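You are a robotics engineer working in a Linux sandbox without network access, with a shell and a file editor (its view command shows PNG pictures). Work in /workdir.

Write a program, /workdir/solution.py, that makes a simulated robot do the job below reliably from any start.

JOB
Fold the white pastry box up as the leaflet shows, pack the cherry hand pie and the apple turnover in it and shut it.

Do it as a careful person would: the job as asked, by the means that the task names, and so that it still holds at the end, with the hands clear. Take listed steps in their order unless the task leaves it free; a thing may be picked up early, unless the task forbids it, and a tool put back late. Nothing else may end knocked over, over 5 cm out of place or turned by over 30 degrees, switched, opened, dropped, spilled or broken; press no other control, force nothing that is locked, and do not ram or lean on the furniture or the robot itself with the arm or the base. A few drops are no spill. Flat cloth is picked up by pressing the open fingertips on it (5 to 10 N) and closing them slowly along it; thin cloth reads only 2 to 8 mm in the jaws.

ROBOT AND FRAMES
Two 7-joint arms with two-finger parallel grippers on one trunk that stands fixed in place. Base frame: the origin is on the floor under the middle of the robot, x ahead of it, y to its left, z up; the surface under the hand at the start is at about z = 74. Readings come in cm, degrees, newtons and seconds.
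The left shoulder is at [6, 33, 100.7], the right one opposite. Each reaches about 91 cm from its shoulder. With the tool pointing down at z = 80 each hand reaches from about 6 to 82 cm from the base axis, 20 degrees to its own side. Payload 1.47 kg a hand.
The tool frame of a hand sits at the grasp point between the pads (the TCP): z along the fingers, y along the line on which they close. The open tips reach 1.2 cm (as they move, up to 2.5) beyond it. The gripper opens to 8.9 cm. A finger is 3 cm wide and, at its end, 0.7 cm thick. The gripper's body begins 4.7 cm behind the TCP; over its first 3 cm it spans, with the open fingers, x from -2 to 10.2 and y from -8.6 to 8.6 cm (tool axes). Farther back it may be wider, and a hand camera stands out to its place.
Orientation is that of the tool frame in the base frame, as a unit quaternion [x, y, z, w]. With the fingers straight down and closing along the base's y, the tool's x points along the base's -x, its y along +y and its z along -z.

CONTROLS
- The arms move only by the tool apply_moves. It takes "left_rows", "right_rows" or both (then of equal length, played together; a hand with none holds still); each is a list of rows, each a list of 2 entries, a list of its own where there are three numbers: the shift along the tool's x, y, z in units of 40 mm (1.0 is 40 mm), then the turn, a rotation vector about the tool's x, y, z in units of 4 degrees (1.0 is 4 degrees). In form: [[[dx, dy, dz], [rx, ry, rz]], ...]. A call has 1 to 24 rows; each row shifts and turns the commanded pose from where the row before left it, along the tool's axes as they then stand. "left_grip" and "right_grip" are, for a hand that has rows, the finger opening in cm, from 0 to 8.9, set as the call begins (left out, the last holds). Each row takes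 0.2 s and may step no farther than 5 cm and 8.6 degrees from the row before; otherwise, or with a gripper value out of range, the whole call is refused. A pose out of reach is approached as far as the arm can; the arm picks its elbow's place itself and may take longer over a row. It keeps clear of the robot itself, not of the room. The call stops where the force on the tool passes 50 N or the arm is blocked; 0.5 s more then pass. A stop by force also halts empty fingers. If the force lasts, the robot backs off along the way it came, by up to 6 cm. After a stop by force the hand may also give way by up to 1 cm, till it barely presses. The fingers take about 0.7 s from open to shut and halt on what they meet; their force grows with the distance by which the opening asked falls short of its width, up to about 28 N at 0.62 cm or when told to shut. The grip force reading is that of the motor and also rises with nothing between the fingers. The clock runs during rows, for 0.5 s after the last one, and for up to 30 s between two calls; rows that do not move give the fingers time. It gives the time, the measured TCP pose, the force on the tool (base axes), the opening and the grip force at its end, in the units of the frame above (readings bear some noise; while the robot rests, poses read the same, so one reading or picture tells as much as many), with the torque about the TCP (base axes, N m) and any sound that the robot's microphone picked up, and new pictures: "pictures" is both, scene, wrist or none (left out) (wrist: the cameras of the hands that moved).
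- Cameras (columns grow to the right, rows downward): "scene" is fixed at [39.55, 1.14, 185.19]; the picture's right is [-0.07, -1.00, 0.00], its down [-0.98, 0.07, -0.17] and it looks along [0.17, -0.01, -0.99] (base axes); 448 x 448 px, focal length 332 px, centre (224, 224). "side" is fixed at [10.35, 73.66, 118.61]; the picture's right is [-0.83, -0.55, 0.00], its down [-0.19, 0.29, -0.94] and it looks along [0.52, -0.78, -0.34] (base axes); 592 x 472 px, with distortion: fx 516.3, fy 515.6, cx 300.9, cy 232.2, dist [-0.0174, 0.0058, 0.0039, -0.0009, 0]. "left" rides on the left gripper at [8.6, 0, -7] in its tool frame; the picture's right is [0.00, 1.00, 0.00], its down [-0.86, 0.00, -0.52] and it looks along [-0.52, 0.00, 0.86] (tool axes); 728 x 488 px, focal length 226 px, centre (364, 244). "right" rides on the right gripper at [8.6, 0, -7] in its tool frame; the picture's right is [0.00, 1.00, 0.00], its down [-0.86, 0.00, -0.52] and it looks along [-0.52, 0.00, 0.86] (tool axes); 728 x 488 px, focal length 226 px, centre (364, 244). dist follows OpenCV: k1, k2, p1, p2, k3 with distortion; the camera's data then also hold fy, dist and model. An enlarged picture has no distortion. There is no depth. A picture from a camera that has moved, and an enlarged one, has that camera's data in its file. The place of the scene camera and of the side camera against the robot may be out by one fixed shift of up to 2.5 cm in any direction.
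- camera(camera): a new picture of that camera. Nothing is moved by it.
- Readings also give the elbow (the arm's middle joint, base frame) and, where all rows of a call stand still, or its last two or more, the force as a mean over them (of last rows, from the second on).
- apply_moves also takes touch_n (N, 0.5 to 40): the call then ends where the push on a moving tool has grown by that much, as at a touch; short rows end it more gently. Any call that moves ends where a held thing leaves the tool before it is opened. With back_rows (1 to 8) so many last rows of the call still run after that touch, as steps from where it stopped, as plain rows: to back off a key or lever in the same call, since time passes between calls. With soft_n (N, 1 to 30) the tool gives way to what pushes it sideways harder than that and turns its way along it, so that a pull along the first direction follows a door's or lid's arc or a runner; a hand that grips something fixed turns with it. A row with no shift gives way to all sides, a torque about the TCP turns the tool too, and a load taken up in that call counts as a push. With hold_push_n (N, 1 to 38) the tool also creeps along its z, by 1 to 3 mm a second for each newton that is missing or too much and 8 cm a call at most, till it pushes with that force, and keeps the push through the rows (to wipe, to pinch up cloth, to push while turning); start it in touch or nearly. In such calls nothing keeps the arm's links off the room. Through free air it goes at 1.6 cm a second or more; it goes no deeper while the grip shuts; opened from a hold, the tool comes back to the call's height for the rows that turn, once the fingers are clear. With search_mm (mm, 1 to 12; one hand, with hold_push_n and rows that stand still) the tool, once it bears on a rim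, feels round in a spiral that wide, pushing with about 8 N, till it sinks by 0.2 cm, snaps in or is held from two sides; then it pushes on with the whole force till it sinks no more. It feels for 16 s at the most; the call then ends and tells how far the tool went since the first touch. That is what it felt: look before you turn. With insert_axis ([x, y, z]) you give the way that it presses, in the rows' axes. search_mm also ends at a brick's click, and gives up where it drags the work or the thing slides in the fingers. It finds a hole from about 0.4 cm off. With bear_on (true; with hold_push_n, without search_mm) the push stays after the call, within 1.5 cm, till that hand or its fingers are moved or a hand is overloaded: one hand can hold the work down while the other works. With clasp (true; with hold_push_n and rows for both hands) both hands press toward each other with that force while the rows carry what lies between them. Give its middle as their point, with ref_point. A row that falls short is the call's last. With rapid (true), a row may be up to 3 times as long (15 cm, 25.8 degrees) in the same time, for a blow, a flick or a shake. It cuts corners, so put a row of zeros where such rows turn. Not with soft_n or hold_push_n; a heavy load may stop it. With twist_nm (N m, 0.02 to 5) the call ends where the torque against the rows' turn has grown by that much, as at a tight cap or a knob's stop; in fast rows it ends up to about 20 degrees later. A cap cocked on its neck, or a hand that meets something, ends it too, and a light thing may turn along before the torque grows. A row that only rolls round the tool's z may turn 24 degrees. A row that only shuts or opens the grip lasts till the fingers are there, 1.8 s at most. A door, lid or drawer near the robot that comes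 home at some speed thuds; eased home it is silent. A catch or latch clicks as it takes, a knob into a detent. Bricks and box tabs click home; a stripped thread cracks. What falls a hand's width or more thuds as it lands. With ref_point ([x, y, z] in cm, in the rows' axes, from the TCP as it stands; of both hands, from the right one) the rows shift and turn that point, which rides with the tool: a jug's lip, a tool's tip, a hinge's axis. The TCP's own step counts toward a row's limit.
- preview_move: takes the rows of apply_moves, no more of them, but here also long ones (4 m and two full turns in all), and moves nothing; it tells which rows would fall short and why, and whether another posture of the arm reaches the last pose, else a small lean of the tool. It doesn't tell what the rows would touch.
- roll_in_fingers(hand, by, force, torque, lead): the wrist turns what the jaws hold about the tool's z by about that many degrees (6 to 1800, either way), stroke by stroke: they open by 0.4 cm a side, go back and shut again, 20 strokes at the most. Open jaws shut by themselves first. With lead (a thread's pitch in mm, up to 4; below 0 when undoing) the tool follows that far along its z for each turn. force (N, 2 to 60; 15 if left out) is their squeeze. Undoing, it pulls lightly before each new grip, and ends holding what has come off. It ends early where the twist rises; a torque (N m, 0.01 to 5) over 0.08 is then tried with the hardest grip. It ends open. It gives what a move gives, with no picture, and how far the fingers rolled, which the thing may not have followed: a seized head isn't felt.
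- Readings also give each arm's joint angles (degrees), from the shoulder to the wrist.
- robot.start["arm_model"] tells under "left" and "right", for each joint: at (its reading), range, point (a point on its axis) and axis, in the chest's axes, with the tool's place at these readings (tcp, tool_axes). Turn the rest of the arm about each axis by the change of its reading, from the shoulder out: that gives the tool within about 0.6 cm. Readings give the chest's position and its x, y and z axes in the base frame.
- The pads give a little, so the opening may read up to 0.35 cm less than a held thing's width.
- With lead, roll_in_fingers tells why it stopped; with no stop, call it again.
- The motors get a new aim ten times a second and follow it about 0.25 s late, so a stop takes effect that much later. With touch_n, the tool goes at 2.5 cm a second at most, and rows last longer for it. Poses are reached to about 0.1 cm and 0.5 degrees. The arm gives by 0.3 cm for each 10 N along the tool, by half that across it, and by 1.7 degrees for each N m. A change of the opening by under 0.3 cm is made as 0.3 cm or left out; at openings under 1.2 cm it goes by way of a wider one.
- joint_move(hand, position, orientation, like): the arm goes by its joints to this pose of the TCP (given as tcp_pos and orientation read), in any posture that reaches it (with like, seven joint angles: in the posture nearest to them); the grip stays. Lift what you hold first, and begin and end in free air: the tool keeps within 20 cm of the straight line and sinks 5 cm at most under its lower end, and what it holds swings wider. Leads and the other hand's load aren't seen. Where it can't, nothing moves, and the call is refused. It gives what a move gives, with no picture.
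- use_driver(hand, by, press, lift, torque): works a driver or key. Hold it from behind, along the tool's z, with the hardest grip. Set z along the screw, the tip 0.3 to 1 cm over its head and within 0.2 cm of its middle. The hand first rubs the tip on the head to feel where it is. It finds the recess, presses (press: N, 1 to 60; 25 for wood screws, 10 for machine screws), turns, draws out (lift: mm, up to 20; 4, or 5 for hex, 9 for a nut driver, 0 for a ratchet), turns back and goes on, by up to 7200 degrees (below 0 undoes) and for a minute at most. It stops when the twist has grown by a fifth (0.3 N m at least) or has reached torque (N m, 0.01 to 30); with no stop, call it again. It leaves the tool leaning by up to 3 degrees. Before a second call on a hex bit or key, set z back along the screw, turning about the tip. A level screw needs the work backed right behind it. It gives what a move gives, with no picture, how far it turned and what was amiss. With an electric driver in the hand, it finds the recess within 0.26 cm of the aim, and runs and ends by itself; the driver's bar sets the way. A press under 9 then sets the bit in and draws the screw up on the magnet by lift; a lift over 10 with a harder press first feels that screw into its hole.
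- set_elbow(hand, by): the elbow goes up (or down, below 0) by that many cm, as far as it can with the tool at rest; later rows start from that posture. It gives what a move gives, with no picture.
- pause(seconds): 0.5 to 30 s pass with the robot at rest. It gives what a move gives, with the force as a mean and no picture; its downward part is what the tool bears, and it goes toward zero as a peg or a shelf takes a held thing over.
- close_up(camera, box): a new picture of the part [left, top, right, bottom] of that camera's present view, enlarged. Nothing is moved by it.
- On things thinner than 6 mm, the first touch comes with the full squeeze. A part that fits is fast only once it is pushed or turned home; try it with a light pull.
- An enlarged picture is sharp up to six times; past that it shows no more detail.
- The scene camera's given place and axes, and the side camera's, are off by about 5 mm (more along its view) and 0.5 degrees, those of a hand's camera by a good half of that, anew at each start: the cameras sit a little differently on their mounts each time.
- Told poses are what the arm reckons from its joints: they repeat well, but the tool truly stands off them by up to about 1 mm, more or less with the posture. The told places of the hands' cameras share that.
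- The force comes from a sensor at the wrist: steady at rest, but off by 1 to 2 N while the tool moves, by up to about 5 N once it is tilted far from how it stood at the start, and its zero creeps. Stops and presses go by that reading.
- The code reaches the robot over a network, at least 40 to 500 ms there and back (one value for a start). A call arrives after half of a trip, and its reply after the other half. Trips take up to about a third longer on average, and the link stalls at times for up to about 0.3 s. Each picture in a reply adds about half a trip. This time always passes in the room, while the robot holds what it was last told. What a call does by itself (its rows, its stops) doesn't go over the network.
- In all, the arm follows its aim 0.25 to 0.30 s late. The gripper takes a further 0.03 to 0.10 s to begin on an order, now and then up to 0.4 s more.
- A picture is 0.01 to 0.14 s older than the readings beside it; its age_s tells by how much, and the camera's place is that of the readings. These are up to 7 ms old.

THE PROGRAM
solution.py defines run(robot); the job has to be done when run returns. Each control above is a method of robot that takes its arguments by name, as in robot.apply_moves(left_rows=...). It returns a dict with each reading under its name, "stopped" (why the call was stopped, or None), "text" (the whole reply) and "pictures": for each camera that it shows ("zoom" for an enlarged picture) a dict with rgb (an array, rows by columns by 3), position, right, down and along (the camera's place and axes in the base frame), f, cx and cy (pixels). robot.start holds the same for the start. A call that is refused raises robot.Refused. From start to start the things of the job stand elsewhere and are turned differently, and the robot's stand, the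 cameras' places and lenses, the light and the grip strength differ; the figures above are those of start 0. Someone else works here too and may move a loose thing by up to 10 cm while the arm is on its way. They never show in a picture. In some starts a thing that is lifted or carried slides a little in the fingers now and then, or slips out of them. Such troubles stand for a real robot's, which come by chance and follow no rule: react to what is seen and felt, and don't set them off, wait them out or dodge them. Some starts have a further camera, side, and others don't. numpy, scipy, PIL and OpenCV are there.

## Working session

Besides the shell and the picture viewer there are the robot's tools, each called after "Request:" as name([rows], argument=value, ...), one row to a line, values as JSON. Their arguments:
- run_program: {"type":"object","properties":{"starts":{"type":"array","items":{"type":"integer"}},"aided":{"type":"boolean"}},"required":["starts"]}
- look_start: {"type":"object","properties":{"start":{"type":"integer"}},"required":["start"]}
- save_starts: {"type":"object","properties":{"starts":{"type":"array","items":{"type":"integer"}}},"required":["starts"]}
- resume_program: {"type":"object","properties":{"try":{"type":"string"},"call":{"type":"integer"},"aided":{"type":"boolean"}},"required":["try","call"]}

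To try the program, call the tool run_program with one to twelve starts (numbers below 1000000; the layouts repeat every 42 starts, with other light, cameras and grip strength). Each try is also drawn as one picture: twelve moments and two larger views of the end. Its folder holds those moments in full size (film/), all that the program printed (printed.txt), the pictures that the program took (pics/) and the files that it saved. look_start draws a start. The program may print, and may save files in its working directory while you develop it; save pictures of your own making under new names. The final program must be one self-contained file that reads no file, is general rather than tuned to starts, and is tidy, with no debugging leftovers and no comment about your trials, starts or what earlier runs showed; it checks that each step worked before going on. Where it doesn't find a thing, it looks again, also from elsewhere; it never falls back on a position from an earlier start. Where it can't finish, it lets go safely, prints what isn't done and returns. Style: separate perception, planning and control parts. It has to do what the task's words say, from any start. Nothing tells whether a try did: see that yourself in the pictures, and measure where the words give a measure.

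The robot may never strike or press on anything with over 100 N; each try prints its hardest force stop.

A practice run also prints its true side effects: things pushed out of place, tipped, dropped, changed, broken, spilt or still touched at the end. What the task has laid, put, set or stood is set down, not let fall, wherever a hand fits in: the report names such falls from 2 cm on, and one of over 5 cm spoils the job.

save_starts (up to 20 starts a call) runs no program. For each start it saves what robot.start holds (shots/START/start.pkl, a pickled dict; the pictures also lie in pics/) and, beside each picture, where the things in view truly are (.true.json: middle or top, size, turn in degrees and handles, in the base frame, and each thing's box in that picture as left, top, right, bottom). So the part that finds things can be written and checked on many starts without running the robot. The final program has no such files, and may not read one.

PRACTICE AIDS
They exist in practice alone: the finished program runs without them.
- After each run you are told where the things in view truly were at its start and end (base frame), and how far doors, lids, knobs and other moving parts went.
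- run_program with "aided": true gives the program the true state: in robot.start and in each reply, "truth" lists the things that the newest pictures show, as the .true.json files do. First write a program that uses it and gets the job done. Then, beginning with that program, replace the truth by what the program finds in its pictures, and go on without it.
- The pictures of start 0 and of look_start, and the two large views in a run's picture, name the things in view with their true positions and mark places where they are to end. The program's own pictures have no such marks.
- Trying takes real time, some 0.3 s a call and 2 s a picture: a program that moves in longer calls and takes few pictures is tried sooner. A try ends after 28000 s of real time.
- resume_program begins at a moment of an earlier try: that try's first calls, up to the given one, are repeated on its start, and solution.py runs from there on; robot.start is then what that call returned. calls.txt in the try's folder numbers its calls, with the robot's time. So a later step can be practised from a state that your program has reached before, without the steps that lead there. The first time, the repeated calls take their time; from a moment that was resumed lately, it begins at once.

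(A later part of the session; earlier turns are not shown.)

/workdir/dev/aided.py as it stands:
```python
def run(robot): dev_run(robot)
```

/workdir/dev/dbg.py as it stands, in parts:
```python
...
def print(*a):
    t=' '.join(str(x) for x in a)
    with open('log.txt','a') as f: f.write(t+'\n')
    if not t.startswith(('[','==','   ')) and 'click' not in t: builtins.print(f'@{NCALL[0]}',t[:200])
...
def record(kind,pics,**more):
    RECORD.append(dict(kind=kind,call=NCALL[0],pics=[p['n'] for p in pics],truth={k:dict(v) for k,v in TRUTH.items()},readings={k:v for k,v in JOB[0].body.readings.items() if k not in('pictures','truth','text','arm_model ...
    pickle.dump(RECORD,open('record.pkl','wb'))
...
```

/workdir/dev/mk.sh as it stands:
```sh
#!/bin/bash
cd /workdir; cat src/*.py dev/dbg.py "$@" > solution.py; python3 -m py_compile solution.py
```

```bash
cd /workdir; sed -n '1,32p' runs/066_start10/log.txt | cut -c1-150; sed -n '/== 6/,$p' runs/066_start10/log.txt | sed -n 1,22p | cut -c1-150; tail -3 runs/066_start10/log.txt | cut -c1-150
```

```text
== 3 turning the ears in @104
   105 R tip [-6.1  6.   7. ] f [ 0.1  0.2 -0.1] gap 0.00/15.2 n=7 
   106 R tip [-6.1  6.   4. ] f [ 0.3  0.2 -0.5] gap 0.00/15.1 n=5 
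   107 R tip [-7.9  6.   4.1] f [3.1 0.6 0.4] gap 0.00/13.8 n=6 
   108 R tip [-6.7  6.1  3.9] f [-0.1  0.2 -0.7] gap 0.00/15.6 n=2 
   109 R tip [-1.5 19.9 22.6] f [ 0.4 -0.1 -0.7] gap 0.00/15.5 n=7 
[110] 241s l (43.8,-2.8,91) NS=86 FS=89 NFE=-40 FFE=-37 NBE=-42 FBE=-38 | q 0.97 err -0.04 -0.09 +0.2  cpu 0.2
   111 R tip [-13.4   8.2   7. ] f [-0.1 -0.1 -0.4] gap 0.00/14.9 n=7 
   112 R tip [-13.2   8.3   2.8] f [ 0.2  0.1 -0.2] gap 0.00/16.0 n=8 
   113 R tip [-5.9  6.5  3.3] f [ 0.4 -0.1 -0.5] gap 0.00/14.6 n=24 
   114 R tip [-5.9  6.5  3.3] f [ 0.5 -0.3 -0.5] gap 0.00/15.6 n=2 
   115 R tip [-6.7 11.7  3.2] f [ 0.3 -0.  -0.4] gap 0.00/15.4 n=9 
   116 R tip [-1.7 20.  22.6] f [-0.1  0.2 -0.2] gap 0.00/15.2 n=6 
[117] 260s l (43.8,-2.8,91) NBE=80 | q 0.96 err -0.02 -0.13 +0.2  cpu 0.4
   118 R tip [13.3  8.4  7.1] f [-0.2  0.  -0.6] gap 0.00/15.4 n=7 
   119 R tip [13.1  8.4  2.9] f [ 0.   0.  -0.4] gap 0.00/15.2 n=7 
   120 R tip [5.7 6.5 3.2] f [-0.3  0.4 -0.2] gap 0.00/15.6 n=24 
   121 R tip [5.7 6.5 3.2] f [-0.3  0.6  0.1] gap 0.00/15.2 n=2 
   122 R tip [ 6.5 11.6  3.1] f [ 0.2  0.1 -0.3] gap 0.00/15.9 n=9 
   123 R tip [-1.6 20.1 22.5] f [ 0.1  0.1 -0.2] gap 0.00/15.4 n=7 
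[124] 281s l (43.8,-2.8,91) FS=84 FBE=81 | q 0.96 err -0.04 -0.09 +0.2  cpu 0.4
   125 F tip [ -1.8 -21.1  21.5] f [-0.1 -0.7  0.2] gap 0.00/17.0 n=19 
   126 R tip [-0.   4.   7.2] f [ 0.   0.5 -0.3] gap 0.00/15.8 n=17 
   127 R tip [-0.1  4.1  1.1] f [ 0.4  0.7 -0.3] gap 0.00/15.6 n=11 
   128 R tip [0.2 3.7 0.7] f [-4.8  6.7 17.7] gap 0.00/13.9 n=4 
   129 R tip [0.2 3.7 0.7] f [-0.4  2.7 19.7] gap 0.00/13.6 n=3 
   130 F tip [ -1.6 -21.   22.6] f [-0.2 -0.6 -0.1] gap 0.00/16.4 n=1 
[131] 297s r (44.1,-3.2,91)  | q 0.98 err -0.05 -0.15 +0.4  cpu 0.1
   132 F tip [-13.4  -8.4   7. ] f [-0.2 -0.8 -0.1] gap 0.00/16.2 n=7 
   133 F tip [-13.3  -8.5   2.8] f [ 0.1 -0.7  0. ] gap 0.00/16.0 n=8 
   134 F tip [-5.8 -6.4  3.3] f [ 0.1 -1.4  0.2] gap 0.00/16.5 n=24 
   135 F tip [-5.8 -6.4  3.3] f [-0.  -1.   0.3] gap 0.00/16.5 n=2 
== 6 raising the back wall @229
   230 F tip [-0.  -4.1  7.2] f [-0.1 -0.7 -0.1] gap 0.00/15.2 n=17 
   231 F tip [ 0.  -3.9  1.1] f [-0.1 -1.   0. ] gap 0.00/15.3 n=11 
   232 F tip [ 0.2 -3.5  0.7] f [-5.6 -5.9 19. ] gap 0.00/13.9 n=4 
   233 F tip [ 0.2 -3.5  0.7] f [ 0.4 -1.  18.9] gap 0.00/14.4 n=3 
   234 R tip [-1.6 20.1 22.5] f [ 0.4  0.3 -0.5] gap 0.00/16.1 n=1 
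[235] 537s l (44.8,-3.8,91) WT=90 IW=90 | q 0.96 err -0.02 -0.20 +0.0  cpu 0.1
   236 R tip [-7.5 12.4  7.1] f [ 0.2  0.2 -0.5] gap 0.00/16.5 n=5 
   237 R tip [-7.5 12.6  3. ] f [-0.2  0.1 -0.8] gap 0.00/16.5 n=7 
   238 R tip [-6.4  5.6  3. ] f [ 0.5  0.4 -0.8] gap 0.00/16.3 n=23 
   239 R tip [-5.6 10.7  2.9] f [-0.1  0.2 -0.6] gap 0.00/16.0 n=9 
   240 R tip [-1.6 19.8 22.5] f [-0.5  0.4 -0.5] gap 0.00/16.0 n=6 
[241] 553s l (44.8,-3.8,91) NBE=94 | q 0.98 err -0.03 -0.20 +0.0  cpu 0.4
   242 R tip [ 7.6 12.6  7.3] f [-0.2  0.3 -0.5] gap 0.00/16.2 n=7 
   243 R tip [ 7.6 12.5  3.1] f [-0.2  0.  -0.5] gap 0.00/16.6 n=7 
   244 R tip [6.6 5.6 3.1] f [-0.5  0.1 -0.6] gap 0.00/16.7 n=23 
   245 R tip [ 5.7 10.7  3.2] f [ 0.   0.1 -0.5] gap 0.00/17.0 n=9 
   246 R tip [-1.5 19.9 22.6] f [-0.1  0.4 -0.5] gap 0.00/16.2 n=7 
[247] 571s l (44.8,-3.8,91) FBE=94 | q 0.97 err -0.03 -0.20 +0.0  cpu 0.4
   248 R tip [ 2.2 30.7 36. ] f [-0.3 -0.1 -0.4] gap 0.00/16.0 n=24 F tip [  1.  -23.1  34.9] f [-0.1 -0.7  0.5] gap 0.00/15.6 n=24 
[251] pastries c [60.5 37.4] 94 err 0.7 +4 a [ 77.3 -24.9] -13 err 0.3 +2
[252] joint_move right [ 40 -44 -20 140 -33  54  34] -> [ 7 29 -1 65  0 73  0] dt 6.6 
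   289 R tip [-1.7 20.  22.6] f [ 0.3  0.1 -0.3] gap 0.00/16.2 n=1 
[290] 668s l (41.2,-33.6,90) BW=28 | q 0.96 err -0.12 -0.08 +0.1  cpu 0.6
DONE
```

```bash
cd /workdir; dev/mk.sh dev/aided.py
```

```text
(no output)
```

Request:
run_program(starts=[1,17,18,19,58,52,45,48], aided=true)

```text
start 1: the program ran to its end; ended at 910 s after 415 calls; force stops 0; side effects: none; picture: runs/067_start1/film.png
truly, at the start (base frame, cm): white pastry box middle [65.2, -17.5, 74.1], turned 24.0 degrees; cherry hand pie middle [74.0, 20.2, 75.0], turned 173.0 degrees; white pastry box inside top [65.2, -17.4, 74.2], turned 24.0 degrees; apple turnover middle [85.3, -36.7, 75.0], turned -117.0 degrees; white pastry box left front ear middle [59.3, -33.0, 74.1], turned to -0.0 degrees (shut 90.0, open 0.0); white pastry box left side middle [54.5, -22.4, 74.1], turned to 0.0 degrees (shut 90.0, open 0.0); white pastry box left back ear middle [49.7, -11.8, 74.1], turned to 0.0 degrees (shut 90.0, open 0.0); white pastry box front wall middle [70.0, -28.2, 74.1], turned to -0.0 degrees (shut 90.0, open 0.0); white pastry box wall top middle [71.3, -30.9, 74.1], turned to -0.0 degrees (shut 90.0, open 0.0); white pastry box inner wall middle [72.5, -33.5, 74.1], turned to -0.0 degrees (shut 90.0, open 0.0); white pastry box back wall middle [60.4, -6.9, 74.1], turned to -0.0 degrees (shut 90.0, open 0.0); white pastry box left lid wing middle [45.6, -0.8, 74.1], turned to 0.0 degrees (shut 90.0, open 0.0)
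truly, at the end (base frame, cm): white pastry box middle [52.3, 2.4, 74.1], turned 4.0 degrees; cherry hand pie middle [55.9, 1.8, 75.2], turned 93.0 degrees; white pastry box inside top [52.2, 2.5, 74.2], turned 4.0 degrees; apple turnover middle [48.9, 1.1, 75.2], turned -86.0 degrees; white pastry box wall top middle [52.8, -6.4, 79.5], turned to 86.4 degrees (shut 90.0, open 0.0); white pastry box back wall middle [51.7, 11.4, 76.8], turned to 87.9 degrees (shut 90.0, open 0.0); white pastry box front wall middle [52.8, -6.6, 76.8], turned to 89.5 degrees (shut 90.0, open 0.0); white pastry box inner wall middle [52.8, -6.1, 76.9], turned to 92.8 degrees (shut 90.0, open 0.0); white pastry box left back ear middle [45.5, 10.7, 76.7], turned to 89.6 degrees (shut 90.0, open 0.0); white pastry box lid flap middle [52.8, -5.7, 76.8], turned to 86.5 degrees (shut 90.0, open 0.0); white pastry box left front ear middle [46.7, -6.8, 76.7], turned to 89.6 degrees (shut 90.0, open 0.0); white pastry box right back ear middle [57.9, 11.5, 76.8], turned to 89.6 degrees (shut 90.0, open 0.0); white pastry box right front ear middle [59.0, -6.0, 76.8], turned to 89.6 degrees (shut 90.0, open 0.0); white pastry box lid middle [52.2, 2.9, 79.3], turned to 93.4 degrees (shut 90.0, open 0.0); white pastry box left lid wing middle [43.7, 2.0, 77.1], turned to 94.6 degrees (shut 90.0, open 0.0); white pastry box left side middle [43.2, 1.8, 76.8], turned to 91.1 degrees (shut 90.0, open 0.0)
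truly, parts that move: white pastry box left front ear turns from 90 (shut) to 0 (open) degrees: -0 at the start, -77.8 to 146.2 on the way, 89.6 at the end; white pastry box left side turns from 90 (shut) to 0 (open) degrees: 0 at the start, 0 to 164.3 on the way, 91.1 at the end; white pastry box left back ear turns from 90 (shut) to 0 (open) degrees: 0 at the start, -81.8 to 164.2 on the way, 89.6 at the end; white pastry box front wall turns from 90 (shut) to 0 (open) degrees: -0 at the start, -0 to 90.6 on the way, 89.5 at the end; white pastry box wall top turns from 90 (shut) to 0 (open) degrees: -0 at the start, -0.8 to 89.1 on the way, 86.4 at the end; white pastry box inner wall turns from 90 (shut) to 0 (open) degrees: -0 at the start, -1.2 to 131.9 on the way, 92.8 at the end; white pastry box back wall turns from 90 (shut) to 0 (open) degrees: -0 at the start, -0 to 90.5 on the way, 87.9 at the end; white pastry box left lid wing turns from 90 (shut) to 0 (open) degrees: 0 at the start, 0 to 171.9 on the way, 94.6 at the end
@415 DONE

start 17: the program ran to its end; ended at 913 s after 420 calls; force stops 0; side effects: none; picture: runs/067_start17/film.png
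truly, at the start (base frame, cm): white pastry box middle [56.4, -11.5, 74.1], turned 31.0 degrees; cherry hand pie middle [55.0, 38.7, 75.0], turned 112.0 degrees; white pastry box inside top [56.3, -11.4, 74.2], turned 31.0 degrees; apple turnover middle [64.4, -45.0, 75.0], turned -100.0 degrees; white pastry box left front ear middle [52.4, -27.6, 74.1], turned to -0.0 degrees (shut 90.0, open 0.0); white pastry box left side middle [46.3, -17.7, 74.1], turned to 0.0 degrees (shut 90.0, open 0.0); white pastry box lid flap middle [38.8, 17.4, 74.1], turned to 0.0 degrees (shut 90.0, open 0.0); white pastry box lid middle [44.4, 8.1, 74.1], turned to 0.0 degrees (shut 90.0, open 0.0); white pastry box front wall middle [62.4, -21.5, 74.1], turned to -0.0 degrees (shut 90.0, open 0.0); white pastry box wall top middle [64.0, -24.0, 74.1], turned to -0.0 degrees (shut 90.0, open 0.0); white pastry box inner wall middle [65.5, -26.5, 74.1], turned to -0.0 degrees (shut 90.0, open 0.0); white pastry box right lid wing middle [53.5, 14.1, 74.1], turned to 0.0 degrees (shut 90.0, open 0.0); white pastry box left lid wing middle [34.9, 2.7, 74.1], turned to 0.0 degrees (shut 90.0, open 0.0); white pastry box left back ear middle [40.3, -7.8, 74.1], turned to 0.0 degrees (shut 90.0, open 0.0); white pastry box back wall middle [50.3, -1.6, 74.1], turned to -0.0 degrees (shut 90.0, open 0.0); white pastry box right back ear middle [60.4, 4.5, 74.1], turned to 0.0 degrees (shut 90.0, open 0.0)
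truly, at the end (base frame, cm): white pastry box middle [48.4, -1.9, 74.1], turned -1.0 degrees; cherry hand pie middle [52.0, -2.7, 75.2], turned 89.0 degrees; white pastry box inside top [48.4, -1.7, 74.2], turned -1.0 degrees; apple turnover middle [45.0, -2.7, 75.2], turned -90.0 degrees; white pastry box wall top middle [48.3, -10.6, 79.5], turned to 84.9 degrees (shut 90.0, open 0.0); white pastry box back wall middle [48.5, 7.2, 76.8], turned to 87.9 degrees (shut 90.0, open 0.0); white pastry box front wall middle [48.3, -10.8, 76.8], turned to 89.5 degrees (shut 90.0, open 0.0); white pastry box inner wall middle [48.3, -10.3, 76.9], turned to 94.3 degrees (shut 90.0, open 0.0); white pastry box left back ear middle [42.3, 7.0, 76.8], turned to 89.6 degrees (shut 90.0, open 0.0); white pastry box lid flap middle [48.3, -10.0, 76.8], turned to 86.4 degrees (shut 90.0, open 0.0); white pastry box left front ear middle [42.1, -10.5, 76.8], turned to 89.6 degrees (shut 90.0, open 0.0); white pastry box right back ear middle [54.8, 6.8, 76.8], turned to 89.6 degrees (shut 90.0, open 0.0); white pastry box right front ear middle [54.5, -10.7, 76.8], turned to 89.6 degrees (shut 90.0, open 0.0); white pastry box lid middle [48.4, -1.3, 79.3], turned to 93.5 degrees (shut 90.0, open 0.0); white pastry box left lid wing middle [39.8, -1.5, 77.1], turned to 94.6 degrees (shut 90.0, open 0.0); white pastry box left side middle [39.3, -1.7, 76.8], turned to 89.4 degrees (shut 90.0, open 0.0)
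truly, parts that move: white pastry box left front ear turns from 90 (shut) to 0 (open) degrees: -0 at the start, -77.1 to 146.6 on the way, 89.6 at the end; white pastry box left side turns from 90 (shut) to 0 (open) degrees: 0 at the start, 0 to 164 on the way, 89.4 at the end; white pastry box lid flap turns from 90 (shut) to 0 (open) degrees: 0 at the start, 0 to 110.3 on the way, 86.4 at the end; white pastry box lid turns from 90 (shut) to 0 (open) degrees: 0 at the start, -2.2 to 93.5 on the way, 93.5 at the end; white pastry box front wall turns from 90 (shut) to 0 (open) degrees: -0 at the start, -0 to 90.5 on the way, 89.5 at the end; white pastry box wall top turns from 90 (shut) to 0 (open) degrees: -0 at the start, -0.6 to 88.3 on the way, 84.9 at the end; white pastry box inner wall turns from 90 (shut) to 0 (open) degrees: -0 at the start, -0.9 to 134.3 on the way, 94.3 at the end; white pastry box right lid wing turns from 90 (shut) to 0 (open) degrees: 0 at the start, 0 to 172 on the way, 94.9 at the end
@420 DONE

start 18: the program ran to its end; ended at 919 s after 405 calls; force stops 0; side effects: none; picture: runs/067_start18/film.png
truly, at the start (base frame, cm): white pastry box middle [40.2, 2.7, 74.1], turned 165.0 degrees; cherry hand pie middle [67.1, 34.8, 75.0], turned -65.0 degrees; white pastry box inside top [40.2, 2.6, 74.2], turned 165.0 degrees; apple turnover middle [60.0, -39.1, 75.0], turned -112.0 degrees; white pastry box inner wall middle [44.8, 19.6, 74.1], turned to -0.0 degrees (shut 90.0, open 0.0); white pastry box wall top middle [44.0, 16.8, 74.1], turned to -0.0 degrees (shut 90.0, open 0.0); white pastry box front wall middle [43.3, 13.9, 74.1], turned to -0.0 degrees (shut 90.0, open 0.0); white pastry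 box left front ear middle [54.6, 10.9, 74.1], turned to -0.0 degrees (shut 90.0, open 0.0); white pastry box right front ear middle [31.9, 17.0, 74.1], turned to -0.0 degrees (shut 90.0, open 0.0); white pastry box left back ear middle [48.6, -11.6, 74.1], turned to 0.0 degrees (shut 90.0, open 0.0); white pastry box left side middle [51.6, -0.4, 74.1], turned to -0.0 degrees (shut 90.0, open 0.0); white pastry box left lid wing middle [44.7, -22.7, 74.1], turned to 0.0 degrees (shut 90.0, open 0.0); white pastry box back wall middle [37.2, -8.6, 74.1], turned to -0.0 degrees (shut 90.0, open 0.0); white pastry box lid middle [34.3, -19.5, 74.1], turned to -0.0 degrees (shut 90.0, open 0.0); white pastry box right side middle [28.8, 5.7, 74.1], turned to -0.0 degrees (shut 90.0, open 0.0); white pastry box lid flap middle [31.4, -30.0, 74.1], turned to 0.0 degrees (shut 90.0, open 0.0)
truly, at the end (base frame, cm): white pastry box middle [39.2, 10.1, 74.1], turned -180.0 degrees; cherry hand pie middle [35.5, 10.5, 75.2], turned -91.0 degrees; white pastry box inside top [39.2, 10.0, 74.2], turned -180.0 degrees; apple turnover middle [42.7, 10.6, 75.2], turned -90.0 degrees; white pastry box wall top middle [39.1, 18.8, 79.5], turned to 83.5 degrees (shut 90.0, open 0.0); white pastry box back wall middle [39.2, 1.0, 76.8], turned to 87.9 degrees (shut 90.0, open 0.0); white pastry box front wall middle [39.1, 19.1, 76.8], turned to 89.5 degrees (shut 90.0, open 0.0); white pastry box inner wall middle [39.1, 18.6, 76.9], turned to 95.7 degrees (shut 90.0, open 0.0); white pastry box right back ear middle [33.0, 1.3, 76.7], turned to 89.7 degrees (shut 90.0, open 0.0); white pastry box lid flap middle [39.1, 18.2, 76.9], turned to 86.7 degrees (shut 90.0, open 0.0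); white pastry box right front ear middle [33.0, 18.8, 76.7], turned to 89.6 degrees (shut 90.0, open 0.0); white pastry box left back ear middle [45.4, 1.4, 76.8], turned to 89.6 degrees (shut 90.0, open 0.0); white pastry box left front ear middle [45.3, 18.8, 76.8], turned to 89.6 degrees (shut 90.0, open 0.0); white pastry box lid middle [39.2, 9.5, 79.3], turned to 93.2 degrees (shut 90.0, open 0.0); white pastry box right lid wing middle [30.6, 9.9, 77.2], turned to 94.5 degrees (shut 90.0, open 0.0); white pastry box right side middle [30.1, 10.1, 76.8], turned to 91.1 degrees (shut 90.0, open 0.0)
truly, parts that move: white pastry box inner wall turns from 90 (shut) to 0 (open) degrees: -0 at the start, -0.8 to 136.3 on the way, 95.7 at the end; white pastry box wall top turns from 90 (shut) to 0 (open) degrees: -0 at the start, -0.3 to 88.1 on the way, 83.5 at the end; white pastry box front wall turns from 90 (shut) to 0 (open) degrees: -0 at the start, -0 to 90.6 on the way, 89.5 at the end; white pastry box left front ear turns from 90 (shut) to 0 (open) degrees: -0 at the start, -74.1 to 146.5 on the way, 89.6 at the end; white pastry box right front ear turns from 90 (shut) to 0 (open) degrees: -0 at the start, -78.8 to 147.9 on the way, 89.6 at the end; white pastry box left back ear turns from 90 (shut) to 0 (open) degrees: 0 at the start, -77.2 to 166.2 on the way, 89.6 at the end; white pastry box left side turns from 90 (shut) to 0 (open) degrees: -0 at the start, -0 to 163 on the way, 89.4 at the end; white pastry box left lid wing turns from 90 (shut) to 0 (open) degrees: 0 at the start, 0 to 171.8 on the way, 94.9 at the end
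@405 DONE

start 19: the program ran to its end; ended at 967 s after 412 calls; force stops 0; side effects: none; picture: runs/067_start19/film.png
truly, at the start (base frame, cm): white pastry box middle [52.8, 3.1, 74.1], turned -157.0 degrees; cherry hand pie middle [60.8, 38.9, 75.0], turned -101.0 degrees; white pastry box inside top [52.8, 3.0, 74.2], turned -157.0 degrees; apple turnover middle [78.0, -39.6, 75.0], turned -16.0 degrees; white pastry box inner wall middle [46.0, 19.3, 74.1], turned to 0.0 degrees (shut 90.0, open 0.0); white pastry box wall top middle [47.1, 16.6, 74.1], turned to 0.0 degrees (shut 90.0, open 0.0); white pastry box front wall middle [48.3, 13.9, 74.1], turned to 0.0 degrees (shut 90.0, open 0.0); white pastry box left front ear middle [59.1, 18.4, 74.1], turned to -0.0 degrees (shut 90.0, open 0.0); white pastry box right front ear middle [37.4, 9.3, 74.1], turned to -0.0 degrees (shut 90.0, open 0.0); white pastry box left side middle [63.7, 7.7, 74.1], turned to -0.0 degrees (shut 90.0, open 0.0); white pastry box right side middle [41.9, -1.4, 74.1], turned to 0.0 degrees (shut 90.0, open 0.0); leaflet middle [80.0, 10.3, 87.3], turned -82.0 degrees
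truly, at the end (base frame, cm): white pastry box middle [44.1, 6.4, 74.1], turned 179.0 degrees; cherry hand pie middle [40.4, 7.0, 75.2], turned -91.0 degrees; white pastry box inside top [44.1, 6.2, 74.2], turned 179.0 degrees; apple turnover middle [47.7, 7.3, 75.2], turned 90.0 degrees; white pastry box wall top middle [44.2, 15.1, 79.5], turned to 86.2 degrees (shut 90.0, open 0.0); white pastry box back wall middle [44.0, -2.7, 76.8], turned to 87.9 degrees (shut 90.0, open 0.0); white pastry box front wall middle [44.2, 15.3, 76.8], turned to 89.5 degrees (shut 90.0, open 0.0); white pastry box inner wall middle [44.2, 14.8, 76.9], turned to 93.0 degrees (shut 90.0, open 0.0); white pastry box right back ear middle [37.7, -2.3, 76.8], turned to 89.6 degrees (shut 90.0, open 0.0); white pastry box lid flap middle [44.2, 14.5, 76.9], turned to 86.8 degrees (shut 90.0, open 0.0); white pastry box right front ear middle [38.0, 15.2, 76.8], turned to 89.6 degrees (shut 90.0, open 0.0); white pastry box left back ear middle [50.2, -2.5, 76.8], turned to 89.6 degrees (shut 90.0, open 0.0); white pastry box left front ear middle [50.4, 15.0, 76.8], turned to 89.6 degrees (shut 90.0, open 0.0); white pastry box lid middle [44.1, 5.8, 79.3], turned to 93.1 degrees (shut 90.0, open 0.0); white pastry box right lid wing middle [35.5, 6.3, 77.2], turned to 94.0 degrees (shut 90.0, open 0.0); white pastry box right side middle [34.9, 6.5, 76.8], turned to 89.4 degrees (shut 90.0, open 0.0)
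truly, parts that move: white pastry box inner wall turns from 90 (shut) to 0 (open) degrees: 0 at the start, -0.9 to 131.6 on the way, 93 at the end; white pastry box wall top turns from 90 (shut) to 0 (open) degrees: 0 at the start, -1.5 to 89.3 on the way, 86.2 at the end; white pastry box front wall turns from 90 (shut) to 0 (open) degrees: 0 at the start, 0 to 90.6 on the way, 89.5 at the end; white pastry box left front ear turns from 90 (shut) to 0 (open) degrees: -0 at the start, -74 to 143.9 on the way, 89.6 at the end; white pastry box right front ear turns from 90 (shut) to 0 (open) degrees: -0 at the start, -76.3 to 147.6 on the way, 89.6 at the end; white pastry box left side turns from 90 (shut) to 0 (open) degrees: -0 at the start, -0 to 163 on the way, 89.4 at the end; white pastry box right side turns from 90 (shut) to 0 (open) degrees: 0 at the start, 0 to 163.8 on the way, 89.4 at the end; white pastry box right lid wing turns from 90 (shut) to 0 (open) degrees: 0 at the start, 0 to 170.2 on the way, 94 at the end
@137   !! 137 right hand out of reach, : row 12 (row 12: joint 1, 7 at its end (1 is at the shoulder); short by 0.8 cm and 3.0 degre
@138   !! 138 right hand out of reach, : row 1 (row 1: joint 1, 7 at its end (1 is at the shoulder); short by 0.7 cm and 2.0 degrees
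@138 Trying again, as the right hand did not get where it was sent.
@381   !! 381 right hand out of reach, : row 1
@412 DONE

start 58: the program ran to its end; ended at 963 s after 428 calls; force stops 0; side effects: none; picture: runs/067_start58/film.png
truly, at the start (base frame, cm): white pastry box middle [60.6, -1.8, 74.1], turned -150.0 degrees; cherry hand pie middle [66.2, 22.9, 75.0], turned -46.0 degrees; white pastry box inside top [60.7, -1.9, 74.2], turned -150.0 degrees; apple turnover middle [68.9, -48.8, 75.0], turned 7.0 degrees; white pastry box inner wall middle [51.7, 13.3, 74.1], turned to -0.0 degrees (shut 90.0, open 0.0); white pastry box wall top middle [53.2, 10.8, 74.1], turned to -0.0 degrees (shut 90.0, open 0.0); white pastry box right front ear middle [44.6, 2.3, 74.1], turned to -0.0 degrees (shut 90.0, open 0.0); white pastry box front wall middle [54.7, 8.3, 74.1], turned to -0.0 degrees (shut 90.0, open 0.0); white pastry box left front ear middle [64.9, 14.2, 74.1], turned to -0.0 degrees (shut 90.0, open 0.0); white pastry box right side middle [50.4, -7.8, 74.1], turned to 0.0 degrees (shut 90.0, open 0.0); white pastry box left side middle [70.8, 4.2, 74.1], turned to 0.0 degrees (shut 90.0, open 0.0)
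truly, at the end (base frame, cm): white pastry box middle [51.8, -2.8, 74.1], turned 175.0 degrees; cherry hand pie middle [48.4, -2.0, 75.2], turned -95.0 degrees; white pastry box inside top [51.8, -3.0, 74.2], turned 175.0 degrees; apple turnover middle [55.5, -2.7, 75.2], turned 86.0 degrees; white pastry box wall top middle [52.6, 5.9, 79.5], turned to 86.7 degrees (shut 90.0, open 0.0); white pastry box back wall middle [51.0, -11.9, 76.8], turned to 87.9 degrees (shut 90.0, open 0.0); white pastry box front wall middle [52.6, 6.1, 76.8], turned to 89.5 degrees (shut 90.0, open 0.0); white pastry box inner wall middle [52.6, 5.6, 76.9], turned to 92.5 degrees (shut 90.0, open 0.0); white pastry box right back ear middle [44.8, -11.0, 76.8], turned to 89.5 degrees (shut 90.0, open 0.0); white pastry box lid flap middle [52.5, 5.3, 76.9], turned to 86.6 degrees (shut 90.0, open 0.0); white pastry box right front ear middle [46.4, 6.4, 76.8], turned to 89.6 degrees (shut 90.0, open 0.0); white pastry box left back ear middle [57.3, -12.1, 76.8], turned to 89.6 degrees (shut 90.0, open 0.0); white pastry box left front ear middle [58.8, 5.3, 76.8], turned to 89.6 degrees (shut 90.0, open 0.0); white pastry box lid middle [51.8, -3.4, 79.3], turned to 93.3 degrees (shut 90.0, open 0.0); white pastry box right lid wing middle [43.3, -2.3, 77.2], turned to 94.7 degrees (shut 90.0, open 0.0); white pastry box right side middle [42.7, -2.0, 76.8], turned to 89.4 degrees (shut 90.0, open 0.0)
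truly, parts that move: white pastry box inner wall turns from 90 (shut) to 0 (open) degrees: -0 at the start, -0.9 to 135.7 on the way, 92.5 at the end; white pastry box wall top turns from 90 (shut) to 0 (open) degrees: -0 at the start, -0.4 to 89.7 on the way, 86.7 at the end; white pastry box right front ear turns from 90 (shut) to 0 (open) degrees: -0 at the start, -76.9 to 149.7 on the way, 89.6 at the end; white pastry box front wall turns from 90 (shut) to 0 (open) degrees: -0 at the start, -0 to 90.5 on the way, 89.5 at the end; white pastry box left front ear turns from 90 (shut) to 0 (open) degrees: -0 at the start, -72.8 to 146.9 on the way, 89.6 at the end; white pastry box right side turns from 90 (shut) to 0 (open) degrees: 0 at the start, 0 to 164 on the way, 89.4 at the end; white pastry box left side turns from 90 (shut) to 0 (open) degrees: 0 at the start, 0 to 162.4 on the way, 89.4 at the end; white pastry box right back ear turns from 90 (shut) to 0 (open) degrees: 0 at the start, -80.6 to 163 on the way, 89.5 at the end
@428 DONE

start 52: the program ran to its end; ended at 920 s after 438 calls; force stops 0; side effects: none; picture: runs/067_start52/film.png
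truly, at the start (base frame, cm): white pastry box middle [50.2, 2.2, 74.1], turned 34.0 degrees; cherry hand pie middle [60.7, 31.5, 75.0], turned 36.0 degrees; white pastry box inside top [50.2, 2.3, 74.2], turned 34.0 degrees; apple turnover middle [77.6, -24.8, 75.0], turned -15.0 degrees; white pastry box left front ear middle [46.9, -14.0, 74.1], turned to -0.0 degrees (shut 90.0, open 0.0); white pastry box left side middle [40.4, -4.4, 74.1], turned to 0.0 degrees (shut 90.0, open 0.0); white pastry box back wall middle [43.8, 11.9, 74.1], turned to -0.0 degrees (shut 90.0, open 0.0); white pastry box lid middle [37.5, 21.3, 74.1], turned to -0.0 degrees (shut 90.0, open 0.0); white pastry box wall top middle [58.4, -10.0, 74.1], turned to -0.0 degrees (shut 90.0, open 0.0); white pastry box front wall middle [56.7, -7.5, 74.1], turned to -0.0 degrees (shut 90.0, open 0.0); white pastry box inner wall middle [60.0, -12.4, 74.1], turned to -0.0 degrees (shut 90.0, open 0.0); white pastry box right lid wing middle [46.3, 27.7, 74.1], turned to 0.0 degrees (shut 90.0, open 0.0); white pastry box right back ear middle [53.6, 18.4, 74.1], turned to 0.0 degrees (shut 90.0, open 0.0); white pastry box left lid wing middle [28.2, 15.6, 74.1], turned to 0.0 degrees (shut 90.0, open 0.0); white pastry box left back ear middle [34.0, 5.3, 74.1], turned to 0.0 degrees (shut 90.0, open 0.0); white pastry box lid flap middle [31.5, 30.4, 74.1], turned to 0.0 degrees (shut 90.0, open 0.0)
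truly, at the end (base frame, cm): white pastry box middle [44.1, -6.4, 74.1], turned -1.0 degrees; cherry hand pie middle [47.7, -7.0, 75.2], turned 89.0 degrees; white pastry box inside top [44.1, -6.3, 74.2], turned -1.0 degrees; apple turnover middle [40.3, -7.5, 75.2], turned -90.0 degrees; white pastry box wall top middle [44.0, -15.2, 79.5], turned to 86.5 degrees (shut 90.0, open 0.0); white pastry box back wall middle [44.1, 2.6, 76.8], turned to 87.8 degrees (shut 90.0, open 0.0); white pastry box front wall middle [44.0, -15.4, 76.8], turned to 89.5 degrees (shut 90.0, open 0.0); white pastry box inner wall middle [44.0, -14.9, 76.9], turned to 92.7 degrees (shut 90.0, open 0.0); white pastry box lid flap middle [44.0, -14.5, 77.0], turned to 86.9 degrees (shut 90.0, open 0.0); white pastry box left back ear middle [37.9, 2.4, 76.8], turned to 89.6 degrees (shut 90.0, open 0.0); white pastry box left front ear middle [37.8, -15.1, 76.8], turned to 89.6 degrees (shut 90.0, open 0.0); white pastry box right back ear middle [50.4, 2.3, 76.8], turned to 89.6 degrees (shut 90.0, open 0.0); white pastry box right front ear middle [50.2, -15.2, 76.8], turned to 89.6 degrees (shut 90.0, open 0.0); white pastry box lid middle [44.1, -5.9, 79.4], turned to 93.0 degrees (shut 90.0, open 0.0); white pastry box left lid wing middle [35.5, -6.1, 77.2], turned to 93.8 degrees (shut 90.0, open 0.0); white pastry box left side middle [34.9, -6.3, 76.8], turned to 89.4 degrees (shut 90.0, open 0.0)
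truly, parts that move: white pastry box left front ear turns from 90 (shut) to 0 (open) degrees: -0 at the start, -78.3 to 146.8 on the way, 89.6 at the end; white pastry box left side turns from 90 (shut) to 0 (open) degrees: 0 at the start, 0 to 164.5 on the way, 89.4 at the end; white pastry box back wall turns from 90 (shut) to 0 (open) degrees: -0 at the start, -0 to 90.5 on the way, 87.8 at the end; white pastry box lid turns from 90 (shut) to 0 (open) degrees: -0 at the start, -2.3 to 93 on the way, 93 at the end; white pastry box wall top turns from 90 (shut) to 0 (open) degrees: -0 at the start, -0.1 to 89.5 on the way, 86.5 at the end; white pastry box front wall turns from 90 (shut) to 0 (open) degrees: -0 at the start, -0 to 90.5 on the way, 89.5 at the end; white pastry box inner wall turns from 90 (shut) to 0 (open) degrees: -0 at the start, -0 to 134.3 on the way, 92.7 at the end; white pastry box right lid wing turns from 90 (shut) to 0 (open) degrees: 0 at the start, 0 to 169.4 on the way, 93.5 at the end
@438 DONE

start 45: the program ran to its end; ended at 1072 s after 434 calls; force stops 0; side effects: none; picture: runs/067_start45/film.png
truly, at the start (base frame, cm): white pastry box middle [64.0, -7.8, 74.1], turned 13.0 degrees; cherry hand pie middle [62.7, 39.3, 75.0], turned 47.0 degrees; white pastry box inside top [64.0, -7.6, 74.2], turned 13.0 degrees; apple turnover middle [86.2, -29.6, 75.0], turned 160.0 degrees; white pastry box left lid wing middle [48.2, 12.6, 74.1], turned to 0.0 degrees (shut 90.0, open 0.0); white pastry box lid flap middle [56.4, 25.2, 74.1], turned to 0.0 degrees (shut 90.0, open 0.0); white pastry box lid middle [58.9, 14.6, 74.1], turned to 0.0 degrees (shut 90.0, open 0.0); white pastry box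 left back ear middle [49.9, 0.9, 74.1], turned to 0.0 degrees (shut 90.0, open 0.0); white pastry box back wall middle [61.4, 3.6, 74.1], turned to -0.0 degrees (shut 90.0, open 0.0); white pastry box right lid wing middle [69.4, 17.4, 74.1], turned to 0.0 degrees (shut 90.0, open 0.0); white pastry box left side middle [52.5, -10.4, 74.1], turned to 0.0 degrees (shut 90.0, open 0.0); white pastry box right back ear middle [72.9, 6.2, 74.1], turned to 0.0 degrees (shut 90.0, open 0.0)
truly, at the end (base frame, cm): white pastry box middle [52.0, 2.0, 74.1], turned 5.0 degrees; cherry hand pie middle [55.7, 1.4, 75.2], turned 94.0 degrees; white pastry box inside top [52.0, 2.2, 74.2], turned 5.0 degrees; apple turnover middle [48.5, 0.8, 75.2], turned 94.0 degrees; white pastry box wall top middle [52.7, -6.7, 79.5], turned to 85.8 degrees (shut 90.0, open 0.0); white pastry box back wall middle [51.3, 11.1, 76.8], turned to 87.9 degrees (shut 90.0, open 0.0); white pastry box front wall middle [52.7, -6.9, 76.8], turned to 89.5 degrees (shut 90.0, open 0.0); white pastry box inner wall middle [52.7, -6.4, 76.9], turned to 93.4 degrees (shut 90.0, open 0.0); white pastry box left back ear middle [45.1, 10.3, 76.8], turned to 89.5 degrees (shut 90.0, open 0.0); white pastry box left front ear middle [46.6, -7.2, 76.8], turned to 89.6 degrees (shut 90.0, open 0.0); white pastry box lid flap middle [52.7, -6.1, 76.7], turned to 86.0 degrees (shut 90.0, open 0.0); white pastry box right back ear middle [57.5, 11.3, 76.8], turned to 89.5 degrees (shut 90.0, open 0.0); white pastry box right front ear middle [58.9, -6.2, 76.8], turned to 89.6 degrees (shut 90.0, open 0.0); white pastry box lid middle [52.0, 2.6, 79.2], turned to 93.9 degrees (shut 90.0, open 0.0); white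 pastry box left lid wing middle [43.5, 1.6, 77.1], turned to 95.1 degrees (shut 90.0, open 0.0); white pastry box left side middle [42.9, 1.3, 76.8], turned to 89.9 degrees (shut 90.0, open 0.0)
truly, parts that move: white pastry box left lid wing turns from 90 (shut) to 0 (open) degrees: 0 at the start, 0 to 171.8 on the way, 95.1 at the end; white pastry box lid flap turns from 90 (shut) to 0 (open) degrees: 0 at the start, 0 to 110.3 on the way, 86 at the end; white pastry box lid turns from 90 (shut) to 0 (open) degrees: 0 at the start, -2.1 to 93.9 on the way, 93.9 at the end; white pastry box left back ear turns from 90 (shut) to 0 (open) degrees: 0 at the start, -79.5 to 163.9 on the way, 89.5 at the end; white pastry box back wall turns from 90 (shut) to 0 (open) degrees: -0 at the start, -0 to 90.5 on the way, 87.9 at the end; white pastry box right lid wing turns from 90 (shut) to 0 (open) degrees: 0 at the start, 0 to 172 on the way, 95.4 at the end; white pastry box left side turns from 90 (shut) to 0 (open) degrees: 0 at the start, 0 to 163.6 on the way, 89.9 at the end; white pastry box right back ear turns from 90 (shut) to 0 (open) degrees: 0 at the start, -75.2 to 168 on the way, 89.5 at the end
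@434 DONE

start 48: the program ran to its end; ended at 879 s after 409 calls; force stops 0; side effects: none; picture: runs/067_start48/film.png
truly, at the start (base frame, cm): white pastry box middle [56.5, 2.7, 74.1], turned 22.0 degrees; cherry hand pie middle [49.1, 52.5, 75.0], turned 148.0 degrees; white pastry box inside top [56.4, 2.8, 74.2], turned 22.0 degrees; apple turnover middle [63.0, -32.4, 75.0], turned -6.0 degrees; white pastry box left front ear middle [49.9, -12.5, 74.1], turned to -0.0 degrees (shut 90.0, open 0.0); white pastry box left side middle [45.5, -1.8, 74.1], turned to 0.0 degrees (shut 90.0, open 0.0); white pastry box left lid wing middle [37.6, 20.3, 74.1], turned to 0.0 degrees (shut 90.0, open 0.0); white pastry box front wall middle [60.8, -8.2, 74.1], turned to -0.0 degrees (shut 90.0, open 0.0); white pastry box wall top middle [61.9, -10.9, 74.1], turned to -0.0 degrees (shut 90.0, open 0.0); white pastry box lid middle [47.9, 24.0, 74.1], turned to 0.0 degrees (shut 90.0, open 0.0); white pastry box inner wall middle [63.0, -13.6, 74.1], turned to -0.0 degrees (shut 90.0, open 0.0); white pastry box lid flap middle [43.8, 34.1, 74.1], turned to 0.0 degrees (shut 90.0, open 0.0); white pastry box left back ear middle [41.2, 9.0, 74.1], turned to 0.0 degrees (shut 90.0, open 0.0); white pastry box back wall middle [52.1, 13.5, 74.1], turned to -0.0 degrees (shut 90.0, open 0.0); white pastry box right lid wing middle [57.9, 28.4, 74.1], turned to 0.0 degrees (shut 90.0, open 0.0); white pastry box right front ear middle [71.7, -3.8, 74.1], turned to -0.0 degrees (shut 90.0, open 0.0)
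truly, at the end (base frame, cm): white pastry box middle [43.9, -6.6, 74.1], turned -1.0 degrees; cherry hand pie middle [47.6, -7.6, 75.2], turned 90.0 degrees; white pastry box inside top [43.9, -6.5, 74.2], turned -1.0 degrees; apple turnover middle [40.6, -7.6, 75.2], turned -89.0 degrees; white pastry box wall top middle [43.8, -15.4, 79.5], turned to 86.4 degrees (shut 90.0, open 0.0); white pastry box back wall middle [44.0, 2.5, 76.8], turned to 87.8 degrees (shut 90.0, open 0.0); white pastry box front wall middle [43.8, -15.6, 76.8], turned to 89.5 degrees (shut 90.0, open 0.0); white pastry box inner wall middle [43.8, -15.1, 76.9], turned to 92.8 degrees (shut 90.0, open 0.0); white pastry box lid flap middle [43.8, -14.7, 76.9], turned to 86.9 degrees (shut 90.0, open 0.0); white pastry box left back ear middle [37.8, 2.2, 76.8], turned to 89.6 degrees (shut 90.0, open 0.0); white pastry box left front ear middle [37.6, -15.3, 76.8], turned to 89.6 degrees (shut 90.0, open 0.0); white pastry box right back ear middle [50.3, 2.1, 76.8], turned to 89.6 degrees (shut 90.0, open 0.0); white pastry box right front ear middle [50.0, -15.4, 76.8], turned to 89.6 degrees (shut 90.0, open 0.0); white pastry box lid middle [43.9, -6.0, 79.4], turned to 93.0 degrees (shut 90.0, open 0.0); white pastry box left lid wing middle [35.4, -6.3, 77.2], turned to 94.5 degrees (shut 90.0, open 0.0); white pastry box left side middle [34.8, -6.5, 76.8], turned to 89.4 degrees (shut 90.0, open 0.0)
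truly, parts that move: white pastry box left front ear turns from 90 (shut) to 0 (open) degrees: -0 at the start, -78.3 to 145.6 on the way, 89.6 at the end; white pastry box left side turns from 90 (shut) to 0 (open) degrees: 0 at the start, 0 to 164.5 on the way, 89.4 at the end; white pastry box left lid wing turns from 90 (shut) to 0 (open) degrees: 0 at the start, 0 to 171.2 on the way, 94.5 at the end; white pastry box front wall turns from 90 (shut) to 0 (open) degrees: -0 at the start, -0 to 90.6 on the way, 89.5 at the end; white pastry box wall top turns from 90 (shut) to 0 (open) degrees: -0 at the start, -0.1 to 89.3 on the way, 86.4 at the end; white pastry box lid turns from 90 (shut) to 0 (open) degrees: 0 at the start, -2.2 to 93 on the way, 93 at the end; white pastry box inner wall turns from 90 (shut) to 0 (open) degrees: -0 at the start, -0 to 131.4 on the way, 92.8 at the end; white pastry box lid flap turns from 90 (shut) to 0 (open) degrees: 0 at the start, 0 to 110.5 on the way, 86.9 at the end
@409 DONE
```

```bash
cd /workdir; rm -rf dev/src_backup_d; cp -r src dev/src_backup_d; sed -n '/== 3/,/== 4/p' runs/067_start19/log.txt | cut -c1-260; grep -h "joint_move" runs/067_start19/log.txt | head -5 | cut -c1-160; python3 - <<'E'
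import pickle
R=pickle.load(open('/workdir/runs/067_start19/record.pkl','rb'))
import numpy as np
for r in R:
    if 60<r['call']<150: print(r['call'],r['kind'],np.round(r['readings']['right_joint angles']).astype(int),np.round(r['readings']['left_joint angles']).astype(int))
E
python3 - <<'E'
import pickle
s=pickle.load(open('/workdir/shots/0/start.pkl','rb'))
for j in s['arm_model']['right']['joints'] if 'joints' in s['arm_model']['right'] else [s['arm_model']['right']]: print(j if len(str(j))<200 else str(j)[:900])
E
```

```text
== 3 turning the ears in @85
[91] 208s r (43.7,2.8,-87) NS=84 | q 0.97 err -0.19 -0.07 +0.2  cpu 0.2
[98] 226s r (43.7,2.7,-87) NBE=83 | q 0.96 err -0.18 -0.04 +0.1  cpu 0.5
[105] 245s r (43.7,2.8,-87) FS=84 FBE=78 | q 0.97 err -0.15 -0.08 +0.1  cpu 0.4
[112] 262s l (44.0,3.0,-87) NS=82 | q 0.99 err -0.10 -0.08 -0.1  cpu 0.1
[119] 281s l (44.0,3.0,-87) NFE=82 | q 0.96 err -0.12 -0.11 -0.1  cpu 0.4
[126] 301s l (44.0,3.0,-87) FS=79 FFE=79 | q 0.98 err -0.10 +0.00 -0.1  cpu 0.5
== 4 raising the front wall @126
[234] joint_move right [ 87 -67 -38 135 -65  86  57] -> [-5 29  0 64  0 73  0] dt 6.3 
[270] joint_move right [ 40 -40  20 160  47  27 -47] -> [53 20  1 87  0 73 54] dt 3.0 
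[344] joint_move left [ 17 -45 -19 141 -17  49   6] -> [-4 14 -3 82  1 84 76] dt 2.3 
[367] joint_move right [ 42 -54 -34 138 -40  59  24] -> [-4 28  0 63  0 90 30] dt 2.7 
64 measure [ 73  25 -38 129  68  36  68] [-10 -24  22 135  10  68   9]
71 measure [ 73  25 -38 129  68  36  68] [-11 -24  23 135  10  68  10]
78 measure [ 79 -22 -50 127 -18  69  35] [ -8  18  38 141  32  14  91]
85 measure [ 77 -22 -48 127 -17  68  34] [ -8  18  38 141  32  14  91]
91 measure [ 81 -22 -52 126 -18  69  35] [ -8  18  38 141  32  14  91]
98 measure [ 82 -24 -52 127 -20  69  37] [ -8  18  38 141  32  14  91]
105 measure [ 86 -25 -55 126 -22  70  38] [ -8  18  38 141  32  14  91]
112 measure [ 78  28 -43 128  71  38  66] [ -9 -24  21 134   9  68  10]
119 measure [ 77  28 -43 128  71  38  66] [-14 -23  25 134  10  68   8]
126 measure [ 77  28 -43 128  71  38  66] [-17 -24  28 134  12  68   8]
133 measure [ 86 -24 -55 126 -21  70  38] [ -9  12  30 146  26  19  -2]
145 measure [120 -68 -63 122 -57  99  67] [-14 -24  26 134  11  68   8]
{'at': [74.98, -42.12, -41.42, 122.53, -26.42, 91.36, -138.98], 'range': [[-175.0, 175.0], [-116.0, 118.0], [-175.0, 175.0], [-3.0, 181.0], [-175.0, 175.0], [-95.0, 178.0], [-175.0, 175.0]], 'point': [[6.0, -33.0, 0.0], [6.0, -33.0, 0.0], [0.91, -51.98, 21.73], [5.02, -50.06, 24.37], [32.96, -30.28, 32.18], [32.96, -30.28, 32.18], [38.71, -25.28, 22.49]], 'axis': [[0.0, 0.0, 1.0], [-0.9659, 0.2591, 0.0], [-0.1738, -0.6478, 0.7417], [-0.5971, 0.6682, 0.4437], [0.7537, 0.6568, 0.0252], [-0.657, 0.7539, -0.0012], [0.0019, 0.0001, -1.0]], 'slides': [False, False, False, False, False, False, False], 'tcp': [38.74, -25.28, 7.51], 'tool_axes': [[-1.0, -0.0009, -0.0019], [-0.0009, 1.0, 0.0001], [0.0019, 0.0001, -1.0]]}
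```

```bash
cd /workdir; python3 - <<'E'
import pickle,glob,numpy as np
for d in sorted(glob.glob('runs/06[37]_start*')):
    R=pickle.load(open(d+'/record.pkl','rb')); S=pickle.load(open(d+'/states.pkl','rb'))
    t=''
    for i in range(2,12):
        if i+1 not in S: break
        q=[(r['readings'][a+'_joint angles']) for r in R if S[i]['call']<r['call']<=S[i+1]['call'] and r['kind']=='measure' for a in ('left','right') if r['readings'][a+'_tcp_pos'][2]>92]
        if q: q=np.array(q); t+=f" {i}:{np.abs(q[:,2]).max():.0f}/{np.abs(q[:,4]).max():.0f}"
    print(d[5:],f"e{S[1]['edge']:.0f}",t)
E
grep -h set_elbow runs/06[37]_start*/log.txt | cut -c1-170 | head -8
```

```text
063_start1 e41  2:18/2
063_start10 e31  2:12/4 3:13/4 4:12/3 5:24/10 6:22/8 7:19/6 8:29/7 9:3/1 10:21/8 11:24/9
063_start13 e31  2:19/7 3:15/5 4:13/4 5:48/24 6:54/29 7:13/5 8:29/7 9:9/4 10:14/6 11:18/7
063_start14 e37  2:38/10 3:45/13 4:47/13 5:34/8 6:36/10 7:42/13 8:44/14 9:12/2 10:12/2 11:12/2
063_start15 e37  2:10/1 3:11/1 4:11/1 5:25/6 6:33/10 7:41/12 8:43/13 9:6/1 10:11/2 11:10/2
063_start9 e42  2:12/1 3:10/1 4:6/0 5:28/2 6:47/8 7:43/7 8:41/6 9:33/1 10:1/0 11:1/0
067_start1 e41  2:20/2 3:18/2 4:16/2 5:21/4 6:35/6 7:43/7 8:46/8 9:12/1 10:10/1 11:10/1
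067_start17 e37  2:38/5 3:8/1 4:8/1 5:21/5 6:42/12 7:38/10 8:38/12 9:28/6 10:2/0 11:4/0
067_start18 e26  2:9/5 3:5/2 4:3/2 5:34/20 6:56/33 7:57/33 8:56/32 9:25/8 10:15/8 11:18/10
067_start19 e31  2:51/19 3:55/22 4:63/57 5:65/56 6:66/44 7:27/8 8:28/8 9:28/7 10:14/4 11:14/6
067_start45 e41  2:24/1 3:22/2 4:18/1 5:44/3 6:34/5 7:47/8 8:49/9 9:9/0 10:11/0 11:15/0
067_start48 e32  2:52/28 3:54/29 4:54/28 5:55/30 6:25/8 7:24/6 8:29/7 9:13/3 10:23/10 11:28/12
067_start52 e31  2:11/3 3:14/4 4:12/3 5:20/7 6:20/7 7:18/5 8:29/7 9:3/1 10:22/9 11:25/10
067_start58 e41  2:10/1 3:10/1 4:10/1 5:19/1 6:32/5 7:25/3 8:28/4 9:3/0 10:11/2 11:11/1
[381] set_elbow right [ 17  33  32 100 -21  53 -32] -> [ 25  30  22 101 -14  52 -37] dt 1.2 
```

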